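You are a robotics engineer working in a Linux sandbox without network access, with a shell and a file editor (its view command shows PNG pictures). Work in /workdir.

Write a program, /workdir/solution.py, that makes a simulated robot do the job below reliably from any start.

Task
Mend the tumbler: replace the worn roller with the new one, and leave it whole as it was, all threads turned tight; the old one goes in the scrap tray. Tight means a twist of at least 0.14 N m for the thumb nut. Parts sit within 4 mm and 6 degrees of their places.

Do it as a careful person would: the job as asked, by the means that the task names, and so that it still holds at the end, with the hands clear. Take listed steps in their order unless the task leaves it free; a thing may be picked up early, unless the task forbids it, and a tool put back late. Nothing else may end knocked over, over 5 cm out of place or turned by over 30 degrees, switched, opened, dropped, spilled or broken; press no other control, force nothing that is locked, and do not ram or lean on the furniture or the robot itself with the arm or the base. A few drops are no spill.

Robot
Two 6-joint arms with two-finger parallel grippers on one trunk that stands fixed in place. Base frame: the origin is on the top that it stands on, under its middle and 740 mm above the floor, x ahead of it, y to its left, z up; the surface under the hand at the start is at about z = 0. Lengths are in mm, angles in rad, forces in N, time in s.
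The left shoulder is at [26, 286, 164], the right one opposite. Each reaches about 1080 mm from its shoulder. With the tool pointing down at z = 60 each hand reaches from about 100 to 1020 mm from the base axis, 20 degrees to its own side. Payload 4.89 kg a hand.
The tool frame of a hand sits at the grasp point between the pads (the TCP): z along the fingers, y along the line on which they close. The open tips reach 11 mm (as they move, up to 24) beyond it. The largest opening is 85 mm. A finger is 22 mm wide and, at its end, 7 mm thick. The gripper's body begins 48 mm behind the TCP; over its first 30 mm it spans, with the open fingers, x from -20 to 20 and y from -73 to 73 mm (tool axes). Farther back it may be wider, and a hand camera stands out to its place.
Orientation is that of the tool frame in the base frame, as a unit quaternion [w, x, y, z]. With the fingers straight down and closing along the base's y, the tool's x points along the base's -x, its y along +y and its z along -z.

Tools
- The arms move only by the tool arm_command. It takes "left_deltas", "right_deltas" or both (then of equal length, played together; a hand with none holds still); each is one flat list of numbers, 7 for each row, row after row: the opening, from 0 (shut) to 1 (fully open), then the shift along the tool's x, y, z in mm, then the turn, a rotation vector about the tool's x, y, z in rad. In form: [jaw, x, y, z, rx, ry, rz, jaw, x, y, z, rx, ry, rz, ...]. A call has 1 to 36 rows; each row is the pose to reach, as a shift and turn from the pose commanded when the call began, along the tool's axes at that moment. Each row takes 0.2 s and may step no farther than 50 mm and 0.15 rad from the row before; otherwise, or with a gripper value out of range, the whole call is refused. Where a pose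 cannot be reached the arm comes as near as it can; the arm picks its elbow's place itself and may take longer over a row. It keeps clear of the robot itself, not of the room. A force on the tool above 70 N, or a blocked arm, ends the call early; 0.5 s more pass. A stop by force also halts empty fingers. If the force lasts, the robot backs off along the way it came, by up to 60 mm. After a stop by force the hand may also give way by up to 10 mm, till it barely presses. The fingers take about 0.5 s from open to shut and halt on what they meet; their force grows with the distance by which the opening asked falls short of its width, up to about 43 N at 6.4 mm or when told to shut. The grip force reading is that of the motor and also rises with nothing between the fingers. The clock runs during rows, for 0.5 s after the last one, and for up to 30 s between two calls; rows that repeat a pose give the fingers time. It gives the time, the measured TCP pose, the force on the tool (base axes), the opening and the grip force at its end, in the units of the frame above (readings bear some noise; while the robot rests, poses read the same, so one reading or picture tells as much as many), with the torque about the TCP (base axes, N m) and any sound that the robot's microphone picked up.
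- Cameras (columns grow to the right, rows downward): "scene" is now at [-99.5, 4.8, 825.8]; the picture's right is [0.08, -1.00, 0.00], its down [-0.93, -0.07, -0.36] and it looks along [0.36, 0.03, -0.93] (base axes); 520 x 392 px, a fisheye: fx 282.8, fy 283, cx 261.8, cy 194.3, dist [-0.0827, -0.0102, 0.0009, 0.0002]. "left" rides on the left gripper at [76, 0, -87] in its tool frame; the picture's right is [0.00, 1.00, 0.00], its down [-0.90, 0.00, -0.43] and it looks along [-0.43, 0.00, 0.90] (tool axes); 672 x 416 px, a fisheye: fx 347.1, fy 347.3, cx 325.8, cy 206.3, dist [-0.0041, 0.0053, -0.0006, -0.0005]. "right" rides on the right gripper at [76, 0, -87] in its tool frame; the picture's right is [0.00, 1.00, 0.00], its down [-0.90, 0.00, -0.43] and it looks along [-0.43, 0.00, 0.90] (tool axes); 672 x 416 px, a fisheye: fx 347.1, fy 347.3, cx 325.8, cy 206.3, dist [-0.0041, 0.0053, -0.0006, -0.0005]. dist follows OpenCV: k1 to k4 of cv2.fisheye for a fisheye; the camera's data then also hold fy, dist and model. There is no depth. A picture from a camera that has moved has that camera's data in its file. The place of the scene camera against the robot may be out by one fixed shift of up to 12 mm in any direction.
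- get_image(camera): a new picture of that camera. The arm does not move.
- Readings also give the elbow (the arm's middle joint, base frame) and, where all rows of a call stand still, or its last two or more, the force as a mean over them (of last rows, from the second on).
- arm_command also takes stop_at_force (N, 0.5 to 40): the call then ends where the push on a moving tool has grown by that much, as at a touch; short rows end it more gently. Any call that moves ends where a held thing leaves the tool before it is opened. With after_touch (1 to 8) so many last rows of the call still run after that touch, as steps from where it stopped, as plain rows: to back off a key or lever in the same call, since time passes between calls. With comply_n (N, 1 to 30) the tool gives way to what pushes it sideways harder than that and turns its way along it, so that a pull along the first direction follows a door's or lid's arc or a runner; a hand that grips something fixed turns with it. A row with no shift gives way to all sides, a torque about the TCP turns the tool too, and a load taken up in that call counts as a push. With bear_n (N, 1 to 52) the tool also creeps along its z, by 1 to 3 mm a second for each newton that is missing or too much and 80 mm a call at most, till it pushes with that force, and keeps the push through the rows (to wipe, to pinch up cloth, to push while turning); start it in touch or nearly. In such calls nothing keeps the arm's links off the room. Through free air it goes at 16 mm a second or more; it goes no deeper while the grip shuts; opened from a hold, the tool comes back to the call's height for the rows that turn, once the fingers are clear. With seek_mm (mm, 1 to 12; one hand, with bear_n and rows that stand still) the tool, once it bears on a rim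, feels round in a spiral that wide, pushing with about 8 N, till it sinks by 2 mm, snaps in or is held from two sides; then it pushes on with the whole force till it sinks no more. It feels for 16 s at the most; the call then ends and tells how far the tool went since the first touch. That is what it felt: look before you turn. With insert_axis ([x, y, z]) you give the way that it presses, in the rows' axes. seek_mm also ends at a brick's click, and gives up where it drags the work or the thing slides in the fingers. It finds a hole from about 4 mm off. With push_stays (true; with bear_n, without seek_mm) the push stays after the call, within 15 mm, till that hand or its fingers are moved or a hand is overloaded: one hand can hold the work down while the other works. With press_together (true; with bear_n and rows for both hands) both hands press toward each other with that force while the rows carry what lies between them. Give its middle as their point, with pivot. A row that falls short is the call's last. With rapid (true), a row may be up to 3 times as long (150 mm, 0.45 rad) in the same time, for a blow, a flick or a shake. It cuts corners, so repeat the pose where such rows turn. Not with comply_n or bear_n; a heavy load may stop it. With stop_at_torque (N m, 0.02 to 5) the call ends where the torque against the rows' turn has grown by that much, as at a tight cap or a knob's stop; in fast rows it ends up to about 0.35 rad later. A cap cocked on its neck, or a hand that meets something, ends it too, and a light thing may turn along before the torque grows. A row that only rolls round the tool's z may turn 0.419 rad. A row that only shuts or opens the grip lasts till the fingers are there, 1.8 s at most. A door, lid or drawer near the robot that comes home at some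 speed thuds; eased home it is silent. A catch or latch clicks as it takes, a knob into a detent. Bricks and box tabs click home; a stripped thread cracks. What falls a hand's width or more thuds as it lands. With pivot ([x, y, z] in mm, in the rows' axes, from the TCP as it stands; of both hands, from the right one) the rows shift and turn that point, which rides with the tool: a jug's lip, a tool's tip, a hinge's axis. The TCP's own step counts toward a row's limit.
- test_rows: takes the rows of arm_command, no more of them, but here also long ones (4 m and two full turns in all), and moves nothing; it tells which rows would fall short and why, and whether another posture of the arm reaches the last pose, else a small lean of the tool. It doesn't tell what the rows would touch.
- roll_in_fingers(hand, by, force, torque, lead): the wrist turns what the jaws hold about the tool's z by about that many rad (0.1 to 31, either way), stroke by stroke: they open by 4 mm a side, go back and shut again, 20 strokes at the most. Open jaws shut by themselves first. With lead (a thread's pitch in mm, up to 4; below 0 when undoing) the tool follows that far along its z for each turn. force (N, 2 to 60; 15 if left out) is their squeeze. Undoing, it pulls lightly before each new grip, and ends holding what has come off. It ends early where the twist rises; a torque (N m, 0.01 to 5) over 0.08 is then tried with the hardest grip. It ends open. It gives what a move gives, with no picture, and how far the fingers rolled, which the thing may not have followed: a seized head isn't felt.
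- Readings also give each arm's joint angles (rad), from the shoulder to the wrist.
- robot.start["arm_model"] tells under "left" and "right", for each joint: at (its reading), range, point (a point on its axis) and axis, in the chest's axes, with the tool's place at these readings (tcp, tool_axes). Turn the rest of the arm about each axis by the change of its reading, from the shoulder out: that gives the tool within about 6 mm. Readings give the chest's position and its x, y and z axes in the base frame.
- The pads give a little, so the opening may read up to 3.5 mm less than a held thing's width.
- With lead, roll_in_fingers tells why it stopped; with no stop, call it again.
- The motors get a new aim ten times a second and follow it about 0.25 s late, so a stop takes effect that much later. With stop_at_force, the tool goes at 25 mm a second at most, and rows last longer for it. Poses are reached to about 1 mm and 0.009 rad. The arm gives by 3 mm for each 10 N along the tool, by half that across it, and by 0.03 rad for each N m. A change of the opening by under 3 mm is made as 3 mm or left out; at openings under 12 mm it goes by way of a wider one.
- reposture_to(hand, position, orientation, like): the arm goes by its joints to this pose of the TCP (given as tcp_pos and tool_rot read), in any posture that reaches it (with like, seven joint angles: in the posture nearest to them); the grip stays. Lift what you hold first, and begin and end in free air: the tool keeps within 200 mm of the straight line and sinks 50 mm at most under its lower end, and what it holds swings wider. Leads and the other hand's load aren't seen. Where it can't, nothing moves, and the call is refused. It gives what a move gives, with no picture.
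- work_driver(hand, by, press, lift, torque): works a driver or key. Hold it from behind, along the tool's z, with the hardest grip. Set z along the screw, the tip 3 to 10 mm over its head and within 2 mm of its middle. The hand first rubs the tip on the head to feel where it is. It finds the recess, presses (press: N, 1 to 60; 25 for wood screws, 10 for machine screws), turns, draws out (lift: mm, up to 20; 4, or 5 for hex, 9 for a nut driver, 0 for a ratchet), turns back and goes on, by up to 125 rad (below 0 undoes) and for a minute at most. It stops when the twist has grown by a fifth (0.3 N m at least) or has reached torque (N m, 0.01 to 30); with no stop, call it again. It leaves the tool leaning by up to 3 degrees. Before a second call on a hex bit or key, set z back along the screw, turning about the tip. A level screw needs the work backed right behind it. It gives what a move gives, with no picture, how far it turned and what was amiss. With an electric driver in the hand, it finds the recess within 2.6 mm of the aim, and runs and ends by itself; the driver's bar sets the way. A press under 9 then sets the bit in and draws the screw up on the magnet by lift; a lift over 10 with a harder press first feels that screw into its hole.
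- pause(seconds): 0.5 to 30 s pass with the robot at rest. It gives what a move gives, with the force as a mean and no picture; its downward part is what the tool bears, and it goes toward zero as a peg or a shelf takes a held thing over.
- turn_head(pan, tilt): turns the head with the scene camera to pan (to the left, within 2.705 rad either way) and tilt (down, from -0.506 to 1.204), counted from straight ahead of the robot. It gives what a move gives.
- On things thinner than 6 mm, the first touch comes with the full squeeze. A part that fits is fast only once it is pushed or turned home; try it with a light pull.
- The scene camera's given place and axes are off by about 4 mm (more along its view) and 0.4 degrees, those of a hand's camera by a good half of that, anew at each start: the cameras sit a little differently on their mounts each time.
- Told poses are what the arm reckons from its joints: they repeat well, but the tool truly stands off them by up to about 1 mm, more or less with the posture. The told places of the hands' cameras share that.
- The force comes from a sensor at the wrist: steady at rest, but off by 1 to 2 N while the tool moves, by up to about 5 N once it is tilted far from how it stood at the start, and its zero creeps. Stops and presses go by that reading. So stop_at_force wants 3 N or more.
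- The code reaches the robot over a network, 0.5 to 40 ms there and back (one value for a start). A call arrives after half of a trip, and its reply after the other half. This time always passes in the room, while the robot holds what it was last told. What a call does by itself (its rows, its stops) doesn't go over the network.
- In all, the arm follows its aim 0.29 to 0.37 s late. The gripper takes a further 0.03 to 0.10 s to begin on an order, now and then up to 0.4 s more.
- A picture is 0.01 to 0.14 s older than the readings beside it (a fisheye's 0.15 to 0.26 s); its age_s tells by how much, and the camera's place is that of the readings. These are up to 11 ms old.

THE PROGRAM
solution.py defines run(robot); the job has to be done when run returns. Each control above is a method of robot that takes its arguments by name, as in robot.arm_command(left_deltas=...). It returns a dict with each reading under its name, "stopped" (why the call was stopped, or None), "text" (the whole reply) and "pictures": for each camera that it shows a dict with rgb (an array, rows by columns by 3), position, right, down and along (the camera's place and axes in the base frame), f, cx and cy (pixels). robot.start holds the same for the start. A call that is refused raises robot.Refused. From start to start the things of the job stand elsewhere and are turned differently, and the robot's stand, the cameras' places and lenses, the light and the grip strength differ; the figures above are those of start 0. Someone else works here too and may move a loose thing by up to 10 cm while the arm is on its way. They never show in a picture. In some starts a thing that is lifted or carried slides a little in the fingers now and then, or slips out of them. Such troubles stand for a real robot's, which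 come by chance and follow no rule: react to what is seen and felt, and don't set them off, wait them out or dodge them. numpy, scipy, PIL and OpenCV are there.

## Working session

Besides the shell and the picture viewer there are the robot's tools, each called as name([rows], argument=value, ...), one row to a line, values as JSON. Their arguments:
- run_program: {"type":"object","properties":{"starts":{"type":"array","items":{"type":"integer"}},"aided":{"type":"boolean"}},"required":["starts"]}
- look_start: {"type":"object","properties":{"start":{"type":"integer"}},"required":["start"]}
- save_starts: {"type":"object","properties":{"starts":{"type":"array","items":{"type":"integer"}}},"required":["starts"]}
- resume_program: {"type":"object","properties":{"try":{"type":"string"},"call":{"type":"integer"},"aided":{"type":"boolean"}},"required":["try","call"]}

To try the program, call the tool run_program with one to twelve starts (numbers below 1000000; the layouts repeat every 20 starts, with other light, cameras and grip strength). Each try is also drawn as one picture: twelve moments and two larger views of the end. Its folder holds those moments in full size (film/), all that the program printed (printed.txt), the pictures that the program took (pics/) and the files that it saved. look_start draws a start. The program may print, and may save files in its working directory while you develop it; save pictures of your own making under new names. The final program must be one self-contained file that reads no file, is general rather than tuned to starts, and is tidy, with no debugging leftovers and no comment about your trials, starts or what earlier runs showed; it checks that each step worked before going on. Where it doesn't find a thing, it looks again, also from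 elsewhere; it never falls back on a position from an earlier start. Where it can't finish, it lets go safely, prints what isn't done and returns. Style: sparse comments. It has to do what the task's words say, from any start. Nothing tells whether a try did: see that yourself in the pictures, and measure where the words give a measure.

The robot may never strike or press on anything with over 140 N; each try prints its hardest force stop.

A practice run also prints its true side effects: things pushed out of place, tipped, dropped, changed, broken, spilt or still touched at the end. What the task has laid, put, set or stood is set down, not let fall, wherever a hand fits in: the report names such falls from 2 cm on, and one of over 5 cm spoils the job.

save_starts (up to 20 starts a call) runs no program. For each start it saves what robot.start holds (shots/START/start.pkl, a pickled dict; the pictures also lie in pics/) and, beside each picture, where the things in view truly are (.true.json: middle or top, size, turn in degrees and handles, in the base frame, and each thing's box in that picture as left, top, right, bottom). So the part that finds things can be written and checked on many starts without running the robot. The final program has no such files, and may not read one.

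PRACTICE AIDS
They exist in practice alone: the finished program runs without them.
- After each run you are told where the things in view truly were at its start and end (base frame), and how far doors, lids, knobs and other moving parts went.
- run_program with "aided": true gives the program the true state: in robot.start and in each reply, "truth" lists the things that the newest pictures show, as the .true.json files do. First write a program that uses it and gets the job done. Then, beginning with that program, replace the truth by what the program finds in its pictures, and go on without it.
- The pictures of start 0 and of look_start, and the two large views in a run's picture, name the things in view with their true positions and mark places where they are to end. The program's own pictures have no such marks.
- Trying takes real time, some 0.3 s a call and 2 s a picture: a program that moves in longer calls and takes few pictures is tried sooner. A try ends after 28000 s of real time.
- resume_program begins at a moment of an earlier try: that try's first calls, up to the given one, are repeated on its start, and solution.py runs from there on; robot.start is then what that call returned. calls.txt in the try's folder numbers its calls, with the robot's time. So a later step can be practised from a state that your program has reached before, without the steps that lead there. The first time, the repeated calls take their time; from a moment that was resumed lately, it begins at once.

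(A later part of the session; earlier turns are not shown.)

```bash
cd /workdir; ls; cat dev/mk.sh; wc -l dev/vis.py dev/job.py dev/dbg.py; cat dev/vis.py
```

```text
dev
pics
runs
shots
solution.py
start0
cd /workdir/dev; if [ "$1" = final ]; then cat vis.py job.py > ../solution.py; else cat vis.py job.py dbg.py > ../solution.py; fi; python -m pyflakes ../solution.py 2>/dev/null; python -c "import sys; sys.path.insert(0,'..'); import solution" && wc -l ../solution.py
  428 dev/vis.py
  626 dev/job.py
   63 dev/dbg.py
 1117 total
"""Mend the rock tumbler: swap its worn drive roller for the new one.

Things are modelled as boxes and cylinders. They are found by matching their colours in a picture
and measured by fitting their outlines to its edges. Lengths are in mm.
"""
from collections import namedtuple
from itertools import islice

import cv2
import numpy as np
from scipy.spatial.transform import Rotation

X, Y, UP = np.eye(3)
LEVEL = X + Y
QUARTER = np.pi / 2


# ---------------------------------------------------------------- geometry

def rot(vector):
    return Rotation.from_rotvec(vector).as_matrix()


def pose(p=(0, 0, 0), R=np.eye(3)):
    T = np.eye(4)
    T[:3, :3], T[:3, 3] = R, p
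    return T


def apply(T, points):
    return np.asarray(points) @ T[:3, :3].T + T[:3, 3]


def unit(v):
    return v / np.maximum(np.linalg.norm(v, axis=-1, keepdims=True), 1e-9)


def bearing(v):
    return np.arctan2(v[1], v[0])


def wrap(angle, period=2 * np.pi):
    return (angle + period / 2) % period - period / 2


def grid(*axes):
    return np.stack(np.meshgrid(*axes, indexing='ij'), -1)


Solid = namedtuple('Solid', 'colour round T half fillet')


def box(colour, x, y, z, fillet=0):
    low, high = np.array([x, y, z], float).T
    return Solid(colour, False, pose((low + high) / 2), abs(high - low) / 2, fillet)


def rod(colour, r, x, y=0, z=0):
    T = pose([sum(x) / 2, y, z], rot(QUARTER * Y))
    return Solid(colour, True, T, np.array([r, r, abs(x[1] - x[0]) / 2]), 0)


def post(colour, r, z, x=0):
    return Solid(colour, True, pose([x, 0, sum(z) / 2]), np.array([r, r, (z[1] - z[0]) / 2]), 0)


def placed(solids, T):
    return [s._replace(T=T @ s.T) for s in solids]


def cast(solids, eye, rays):
    """Depth at which each ray meets each solid; a last row stands for the background."""
    depth = np.full((len(solids) + 1, len(rays)), 1e6)
    for k, s in enumerate(solids):
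        o = (eye - s.T[:3, 3]) @ s.T[:3, :3] / s.half
        d = rays @ s.T[:3, :3] / s.half + 1e-13
        near, far = np.minimum((-1 - o) / d, (1 - o) / d), np.maximum((-1 - o) / d, (1 - o) / d)
        if s.round:
            a, b = (d[:, :2] ** 2).sum(1), d[:, :2] @ o[:2]
            root = np.sqrt(np.maximum(b * b - a * (o[:2] @ o[:2] - 1), 0))
            near[:, 0] = near[:, 1] = (-b - root) / a
            far[:, 0] = far[:, 1] = (-b + root) / a
        near, far = near.max(1), far.min(1)
        depth[k] = np.where((near < far) & (near > 0), near, np.inf)
    return depth


def hull(solids):
    marks = np.linspace(-1, 1, 5)
    cube = grid(marks, marks, marks).reshape(-1, 3)
    cube = cube[abs(cube).max(1) == 1]
    drum = cube * np.c_[np.outer(1 / np.maximum(np.hypot(*cube.T[:2]), 1), [1, 1]), np.ones(len(cube))]
    return np.concatenate([apply(s.T, (drum if s.round else cube) * s.half) for s in solids])


def clearance(solids, points):
    """About how near a set of points comes to the solids; below 0 where it reaches into one."""
    least = np.full(points.shape[:-2], np.inf)
    for s in solids:
        q = abs(apply(np.linalg.inv(s.T), points))
        if s.round:
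            q[..., 0] = q[..., 1] = np.hypot(q[..., 0], q[..., 1])
        least = np.minimum(least, (q - s.half).max(-1).min(-1))
    return least


def outline(solid, eye, step):
    """Points of a solid's silhouette and their outward normals, square to the line of sight."""
    R, half = solid.T[:3, :3], solid.half - solid.fillet
    o = (eye - solid.T[:3, 3]) @ R
    pieces = [np.zeros((3, 0, 3))]

    def line(middle, axis, out):
        n = max(1, int(2 * half[axis] / step))
        along = np.eye(3)[axis]
        points = middle + np.outer((2 * np.arange(n) + 1) / n - 1, half[axis] * along)
        pieces.append(np.broadcast_arrays(points, along, out))

    if solid.round:
        angles = np.linspace(0, 2 * np.pi, max(12, int(8 * half[0] / step)), endpoint=False)
        ring = np.c_[np.cos(angles), np.sin(angles), 0 * angles]
        for end in (-1, 1):
            rim = ring[(ring @ o > half[0]) != (end * o[2] > half[2])]
            pieces.append((rim * half[0] + end * half[2] * UP, np.cross(UP, rim), rim + end * UP))
            if np.hypot(*o[:2]) > half[0]:
                out = rot((bearing(o) + end * np.arccos(half[0] / np.hypot(*o[:2]))) * UP) @ X
                line(out * half[0], 2, out)
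    else:
        for axis in range(3):
            for signs in ((1, 1), (1, -1), (-1, 1), (-1, -1)):
                out = np.insert(signs, axis, 0)
                if (out * o > half).sum() == 1:
                    line(out * half, axis, out)
    points, tangents, out = np.concatenate(pieces, 1)
    normals = unit(np.cross(points - o, tangents))
    normals *= np.sign((normals * out).sum(1, keepdims=True))
    return apply(solid.T, points + solid.fillet * normals), normals @ R.T


# ---------------------------------------------------------------- models

STUD_X, ROLLER_Y, DECK_Z, TRAY_FLOOR = 62, 22, 50.5, 4


def tumbler_model():
    """Origin on the table between the studs, x toward the gear, the idle roller at +y."""
    solids = [box('teal', (-90, 100), (-55, 55), (2, DECK_Z), 5.5),
              rod('black', 10, (-54, 54), ROLLER_Y, 70), rod('steel', 2.8, (-71, 71), ROLLER_Y, 70)]
    for x in (-STUD_X, STUD_X):
        solids += [box('black', (x - 6, x + 6), (-39.7, 39.7), (DECK_Z, 66)), post('steel', 3, (81, 101), x)]
        solids += [box('black', (x - 6, x + 6), y, (66, 81)) for y in ((-39.7, -25.6), (-18.4, 18.4), (25.6, 39.7))]
    return solids


def roller_model(colour):
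    return [rod(colour, 10, (-53.8, 53.8)), rod('steel', 2.8, (-71, 71.5)), rod('white', 16, (71.5, 80.5))]


def tray_model(colour, x, y, height):
    walls = [box(colour, (s * x, s * (x - 3)), (-y, y), (0, height)) for s in (-1, 1)]
    walls += [box(colour, (-x, x), (s * y, s * (y - 3)), (0, height)) for s in (-1, 1)]
    return [box(colour, (-x, x), (-y, y), (0, TRAY_FLOOR))] + walls


def keeper_model():
    tabs = [box('white', (x - 3, x + 3), (-6, 6), (-8, -2)) for x in (-ROLLER_Y, ROLLER_Y)]
    return [box('white', (-36, 36), (-8, 8), (-2, 8))] + tabs


def barrel_model():
    shell = [rod('black', 27.8, x) for x in ((-37.5, -12.2), (12.2, 37.5))]
    return shell + [rod('yellow', 28.4, (-12.2, 12.2)), rod('black', 24, (-42, 42))]


def tip_reach(gap):
    """How far the finger tips stand beyond the TCP."""
    return np.sqrt(57.5 ** 2 - (gap / 2 - 5.5) ** 2) - 33


def gripper_model(gap):
    tip, pad = tip_reach(gap), gap / 2
    solids = [box('hand', (-21, 21), (-74, 74), (-80, -47)), box('hand', (55, 100), (-25, 25), (-110, -72))]
    for s in (-1, 1):
        solids += [box('hand', (-12, 12), (s * pad, s * (pad + 8.5)), (tip - 40, tip + 0.5)),
                   box('hand', (-9, 9), (s * (pad + 5), s * (pad + 15)), (tip - 40, tip - 12)),
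                   box('hand', (-19, 19), (s * (pad - 3), s * (pad + 26)), (tip - 75, tip - 36)),
                   box('hand', (-19, 19), (s * pad, s * min(pad + 45, 74)), (tip - 75, tip - 56))]
    return solids


# turn: after how much a thing looks the same again; rests: height of its middle and tilt as it may lie;
# sure: the support of a clear sighting; width, opening, depth: the jaws' gap on it and around it, and how far
# beyond the TCP its middle is held; entry: how far above its seat it first meets the tumbler.
Kind = namedtuple('Kind', 'model turn rests sure width opening depth entry', defaults=[0] * 4)
UPRIGHT, ON_SIDE, ON_END, UPSIDE_DOWN = np.eye(3), rot(QUARTER * X), rot(QUARTER * Y), rot(np.pi * X)
TUMBLER = Kind(tumbler_model(), 2 * np.pi, [(0, UPRIGHT)], 0.48)
PARTS_TRAY = Kind(tray_model('steel', 100, 85, 14), np.pi, [(0, UPRIGHT)], 0.4)
SCRAP_TRAY = Kind(tray_model('red', 100, 42.5, 28), np.pi, [(0, UPRIGHT)], 0.4)
BARREL = Kind(barrel_model(), np.pi, [(28, UPRIGHT), (42, ON_END)], 0.5, 52, 72, 10, 8)
NUT = Kind([post('brass', 10.45, (-6, 6))._replace(fillet=1)], np.pi, [(6, UPRIGHT), (10.5, ON_SIDE)],
           0.64, 21.5, 32, 19.5, 5)
KEEPER = Kind(keeper_model(), np.pi, [(8, UPRIGHT), (8, ON_SIDE), (8, ON_SIDE.T), (8, UPSIDE_DOWN)],
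              0.7, 16, 28, 24, 21)
NEW_ROLLER = Kind(roller_model('orange'), 2 * np.pi, [(14, UPRIGHT)], 0.55, 20, 34, 14.5, 15)
WORN_ROLLER = NEW_ROLLER._replace(model=roller_model('tan'), sure=0.45)


class Thing:
    """A model at a pose, which is kept relative to whatever carries it."""

    def __init__(self, name, kind, seat=None, spot=None):
        self.name, self.kind, self.seat, self.spot = name, kind, seat, spot
        self.parent = self.local = None

    @property
    def known(self):
        return self.local is not None and (not isinstance(self.parent, Thing) or self.parent.known)

    @property
    def T(self):
        return self.local if self.parent is None else self.parent.T @ self.local

    @T.setter
    def T(self, T):
        self.local = T if self.parent is None else np.linalg.inv(self.parent.T) @ T

    @property
    def p(self):
        return self.T[:3, 3].copy()

    @property
    def yaw(self):
        return bearing(self.T[:3, 0])

    def attach(self, parent):
        T = self.T
        self.parent = parent
        self.T = T

    def solids(self):
        return placed(self.kind.model, self.T)


# ---------------------------------------------------------------- vision

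# Hue, saturation and value (the mat's is 1): each rises from 0 to 1 and falls again over four marks.
ANY = (-999, -998, 998, 999)
COLOURS = {'mat': ((70, 100, 155, 175), (0.05, 0.1, 0.3, 0.4), (0.1, 0.3, 8, 9)),
           'teal': ((155, 175, 205, 220), (0.12, 0.24, 0.6, 0.8), (0.05, 0.25, 8, 9)),
           'black': (ANY, (-1, 0, 0.3, 0.6), (-1, 0, 0.5, 0.9)),
           'white': (ANY, (-1, 0, 0.2, 0.35), (0.7, 1.9, 8, 9)),
           'steel': ((-99, -60, 50, 80), (-1, 0, 0.18, 0.28), (0.45, 0.8, 8, 9)),
           'tan': ((5, 22, 50, 75), (0.06, 0.13, 0.3, 0.42), (0.25, 0.55, 8, 9)),
           'brass': ((27, 36, 55, 70), (0.3, 0.6, 1, 2), (0.2, 0.5, 8, 9)),
           'yellow': ((36, 44, 70, 90), (0.2, 0.45, 1, 2), (0.6, 1, 8, 9)),
           'orange': ((7, 11, 19, 26), (0.3, 0.55, 1, 2), (0.3, 0.6, 8, 9)),
           'red': ((-15, -5, 7, 11), (0.3, 0.55, 1, 2), (0.1, 0.3, 8, 9))}


class View:
    """A fisheye picture, white-balanced on the green mat."""

    def __init__(self, picture, mount=np.eye(4), blockers=()):
        axes = np.array([picture['right'], picture['down'], picture['along']]).T
        self.told, self.mount, self.blockers = pose(picture['position'], axes), mount, list(blockers)
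        self.focal, self.centre = np.array([picture['f'], picture['fy']]), np.array([picture['cx'], picture['cy']])
        self.lens = [*picture['dist'][::-1], 1]
        image = cv2.GaussianBlur(picture['rgb'].astype(np.float32), (0, 0), 0.7) + 1
        pixels = image[::3, ::3].reshape(-1, 3)
        r, g, b = pixels.T
        mat = pixels[(g * g > 1.17 * r * b) & (g > 1.03 * b) & (g > 0.95 * r) & (g > 40)]
        level = np.median(mat / mat[:, 1:2], 0) * np.median(mat[:, 1]) if len(mat) > 300 else [105, 125, 110]
        image = (image / level * [0.84, 1, 0.88]).astype(np.float32)
        self.tones, self.hsv = np.sqrt(image), cv2.cvtColor(image, cv2.COLOR_RGB2HSV)
        self.hsv[..., 0] = (self.hsv[..., 0] + 60) % 360 - 60
        self.maps = {}

    @property
    def T(self):
        return self.told @ self.mount

    def likeness(self, colour):
        if colour not in self.maps:
            ramps = [np.interp(self.hsv[..., k], marks, [0, 1, 1, 0]) for k, marks in enumerate(COLOURS[colour])]
            ramps[0] = np.maximum(ramps[0], np.interp(self.hsv[..., 1], [0.06, 0.1], [1, 0]))
            self.maps[colour] = np.prod(ramps, 0).astype(np.float32)
        return self.maps[colour]

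    def project(self, points):
        q = apply(np.linalg.inv(self.T), points)
        radius = np.hypot(q[..., 0], q[..., 1]) + 1e-9
        angle = np.arctan2(radius, q[..., 2])
        scale = angle * np.polyval(self.lens, angle ** 2) / radius
        return q[..., :2] * scale[..., None] * self.focal + self.centre

    def shows(self, pixels, margin=5):
        return ((pixels > margin) & (pixels < np.array(self.hsv.shape[1::-1]) - margin)).all(-1)


def sample(image, pixels):
    return cv2.remap(image, pixels.astype(np.float32), None, cv2.INTER_LINEAR)


def grain(image, soft):
    """Edge strength and direction as two channels that are the same for a rising and a falling edge."""
    slope = np.atleast_3d(cv2.Sobel(image, -1, 1, 0) + 1j * cv2.Sobel(image, -1, 0, 1))
    square = (slope ** 2).sum(2)
    square /= abs(square) + soft ** 2
    return np.dstack([square.real, square.imag]).astype(np.float32)


def search(view, solids, centre, radius, yaws):
    """Yields, best first, level shifts and turns at which solids, given at their height, match the view."""
    size = max(np.linalg.norm(s.T[:2, 3]) + np.linalg.norm(s.half) for s in solids)
    cell = np.clip(size / 25, 1.5, 4)
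    n, m = int(size / cell) + 6, int((radius + size) / cell) + 6
    spots = cell * grid(np.arange(-n, n + 1), np.arange(-n, n + 1), [0])[:, :, 0]
    depth = cast(solids, 1e4 * UP, unit(spots.reshape(-1, 3) - 1e4 * UP))
    colours = np.array([s.colour for s in solids] + [''])[depth.argmin(0)].reshape(spots.shape[:2])
    heights = 1e4 - depth.min(0).reshape(colours.shape)
    ground = cell * grid(np.arange(-m, m + 1), np.arange(-m, m + 1), [0])[:, :, 0] + centre * LEVEL
    scores, total = np.zeros((len(yaws), *ground.shape[:2]), np.float32), 0
    for colour in sorted(set(colours.ravel()) - {''}):
        mask = (colours == colour).astype(np.float32)
        weight = np.sqrt(mask.sum()) * (0.4 if colour in ('black', 'steel') else 1)
        pixels = view.project(ground + np.median(heights[mask > cv2.erode(mask, None)]) * UP)
        plan, edges = sample(view.likeness(colour), pixels), grain(sample(view.tones, pixels), 0.3)
        ring = cv2.dilate(mask, np.ones((11, 11))) - cv2.dilate(mask, None)
        kernel, total = np.dstack([mask / mask.sum() - ring / ring.sum(), mask]), total + weight
        for score, yaw in zip(scores, yaws):
            turned = cv2.warpAffine(kernel, cv2.getRotationMatrix2D((n, n), np.degrees(yaw), 1), mask.shape)
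            border = grain(turned[..., 1].copy(), 2)
            border /= np.linalg.norm(border, axis=2).sum()
            score += weight * cv2.filter2D(plan, -1, turned[..., 0])
            score += weight * sum(cv2.filter2D(edges[..., k], -1, border[..., k]) for k in (0, 1))
    best = scores.max(0) / total * (np.linalg.norm(ground - centre * LEVEL, axis=-1) < radius)
    while best.max() > 0.3:
        i, j = np.unravel_index(best.argmax(), best.shape)
        yield pose(ground[i, j], rot(yaws[scores[:, i, j].argmax()] * UP))
        best[np.linalg.norm(ground - ground[i, j], axis=-1) < max(12, size / 2)] = 0


def visible_edges(view, solids, others):
    """Silhouette points that the view should show, their normals and their solids' numbers."""
    eye, scene = view.T[:3, 3], solids + others + view.blockers
    step = 4 * np.linalg.norm(solids[0].T[:3, 3] - eye) / view.focal[0]
    lines = [outline(s, eye, step) for s in solids]
    points, normals = (np.concatenate(part) for part in zip(*lines))
    owner = np.repeat(np.arange(len(solids)), [len(line[0]) for line in lines])
    colours = np.array([s.colour for s in scene] + [''])
    inside = cast(scene, eye, unit(points - 0.6 * normals - eye)).argmin(0)
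    beyond = cast(scene, eye, unit(points + 0.6 * normals - eye))
    beyond[owner, np.arange(len(owner))] = np.inf
    outside = colours[beyond.argmin(0)]
    keep = (inside == owner) & (outside != colours[owner]) & (outside != 'hand') & view.shows(view.project(points))
    return points[keep], normals[keep], owner[keep], owner


def edge_peaks(view, points, steps, colours, width):
    """Places (in steps of a pixel) and strengths of the edges across each silhouette point."""
    offsets = np.arange(-2 * width - 5, 2 * width + 6) / 2
    start = view.project(points)
    pixels = start[:, None] + offsets[:, None] * (view.project(points + steps) - start)[:, None]
    tones, like = sample(view.tones, pixels), np.zeros(pixels.shape[:2])
    for colour in set(colours):
        like[colours == colour] = sample(view.likeness(colour), pixels[colours == colour])
    slope = np.linalg.norm(tones[:, 4:] - tones[:, :-4], axis=-1)
    before, here, after = slope[:, 2:-4], slope[:, 3:-3], slope[:, 4:-2]
    peak = (here > before) & (here >= after)
    places = offsets[5:-5] + peak * 0.25 * (after - before) / np.maximum(2 * here - before - after, 1e-6)
    return places, peak * here ** 2 / (here ** 2 + 0.08 ** 2), like[:, :-10], like[:, 10:]


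def slack(x, y, z, roll, pitch, yaw):
    return np.r_[x, y, z, np.radians([roll, pitch, yaw])]


def fit(views, slacks, things, span, calibrate=False):
    """Fit poses to the edges in the views, starting up to about `span` off; returns each one's support.

    `slacks` gives for each thing to be fitted how far it may shift and turn, along level axes that
    follow its yaw. What rides on a thing moves with it. The other `things` only hide edges.
    """
    bodies = list(slacks)
    members = [[b] + [t for t in things if t.parent is b and t not in slacks] for b in bodies]
    others = [s for t in things if not any(t in group for group in members) for s in t.solids()]
    starts, mount = [b.T for b in bodies], views[0].mount
    frames = [rot(b.yaw * UP) for b in bodies]
    sigma = np.concatenate([slacks[b] for b in bodies] + [np.repeat([2.5, 0.005], 3) * calibrate])
    x = np.zeros(len(sigma))
    for window in [w for w in span * 0.55 ** np.arange(6) if w > 1.2] + [1, 0.5]:
        groups = [[s for t in group for s in t.solids()] for group in members]
        solids, body_of = sum(groups, []), np.repeat(np.arange(len(bodies)), [len(g) for g in groups])
        width = max(3, int(np.ceil(window * max(v.focal[0] / np.linalg.norm(bodies[0].p - v.T[:3, 3]) for v in views))))
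        data, whole = [], []
        for view in views:
            points, normals, owner, every = visible_edges(view, solids, others)
            whole.extend(body_of[every])
            if not len(points):
                continue
            eye, axes, body = view.T[:3, 3], view.T[:3, :3], body_of[owner]
            pixel = np.linalg.norm(points - eye, axis=1, keepdims=True) / view.focal[0]
            J = np.zeros((len(points), len(bodies) + 1, 6))
            J[:, -1] = -np.c_[normals @ axes, np.cross(points - eye, normals) @ axes]
            for k, (b, F) in enumerate(zip(bodies, frames)):
                J[body == k, k] = np.c_[normals @ F, np.cross(points - b.p, normals) @ F][body == k]
            colours = np.array([s.colour for s in solids])[owner]
            data.append((J.reshape(len(points), -1) * sigma / pixel, body,
                         *edge_peaks(view, points, pixel * normals, colours, width + 2)))
        if not data:
            return [0] * len(bodies)
        J, body, places, sharp, inner, outer = (np.concatenate(part) for part in zip(*data))
        strength, move = sharp * (0.2 + inner) * (1.2 - outer), np.zeros(len(x))
        for spread in width * np.array([0.6, 0.5, 0.4, 0.35, 0.3, 0.25, 0.25]):
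            pull = strength * np.exp(-0.5 * ((places - (J @ move)[:, None]) / spread) ** 2)
            mass = pull.sum(1) + 1e-9
            weight = 0.25 * mass / (mass + 0.15) / spread ** 2
            target = (pull * places).sum(1) / mass
            move = np.linalg.solve(J.T @ (J * weight[:, None]) + np.eye(len(x)), J.T @ (weight * target) - x)
        x += move
        twists = (x * sigma).reshape(-1, 2, 3)
        for b, T, F, (shift, turn) in zip(bodies, starts, frames, twists):
            b.T = pose(T[:3, 3] + F @ shift, rot(F @ turn) @ T[:3, :3])
        for view in views:
            view.mount = mount @ pose(twists[-1, 0], rot(twists[-1, 1]))
    near = np.exp(-0.5 * (places - (J @ move)[:, None]) ** 2)
    support = (sharp * near * (0.3 + 0.7 * inner)).max(1)
    return [support[body == k].sum() / max((body == k).sum(), whole.count(k) / 4, 1) for k in range(len(bodies))]
```

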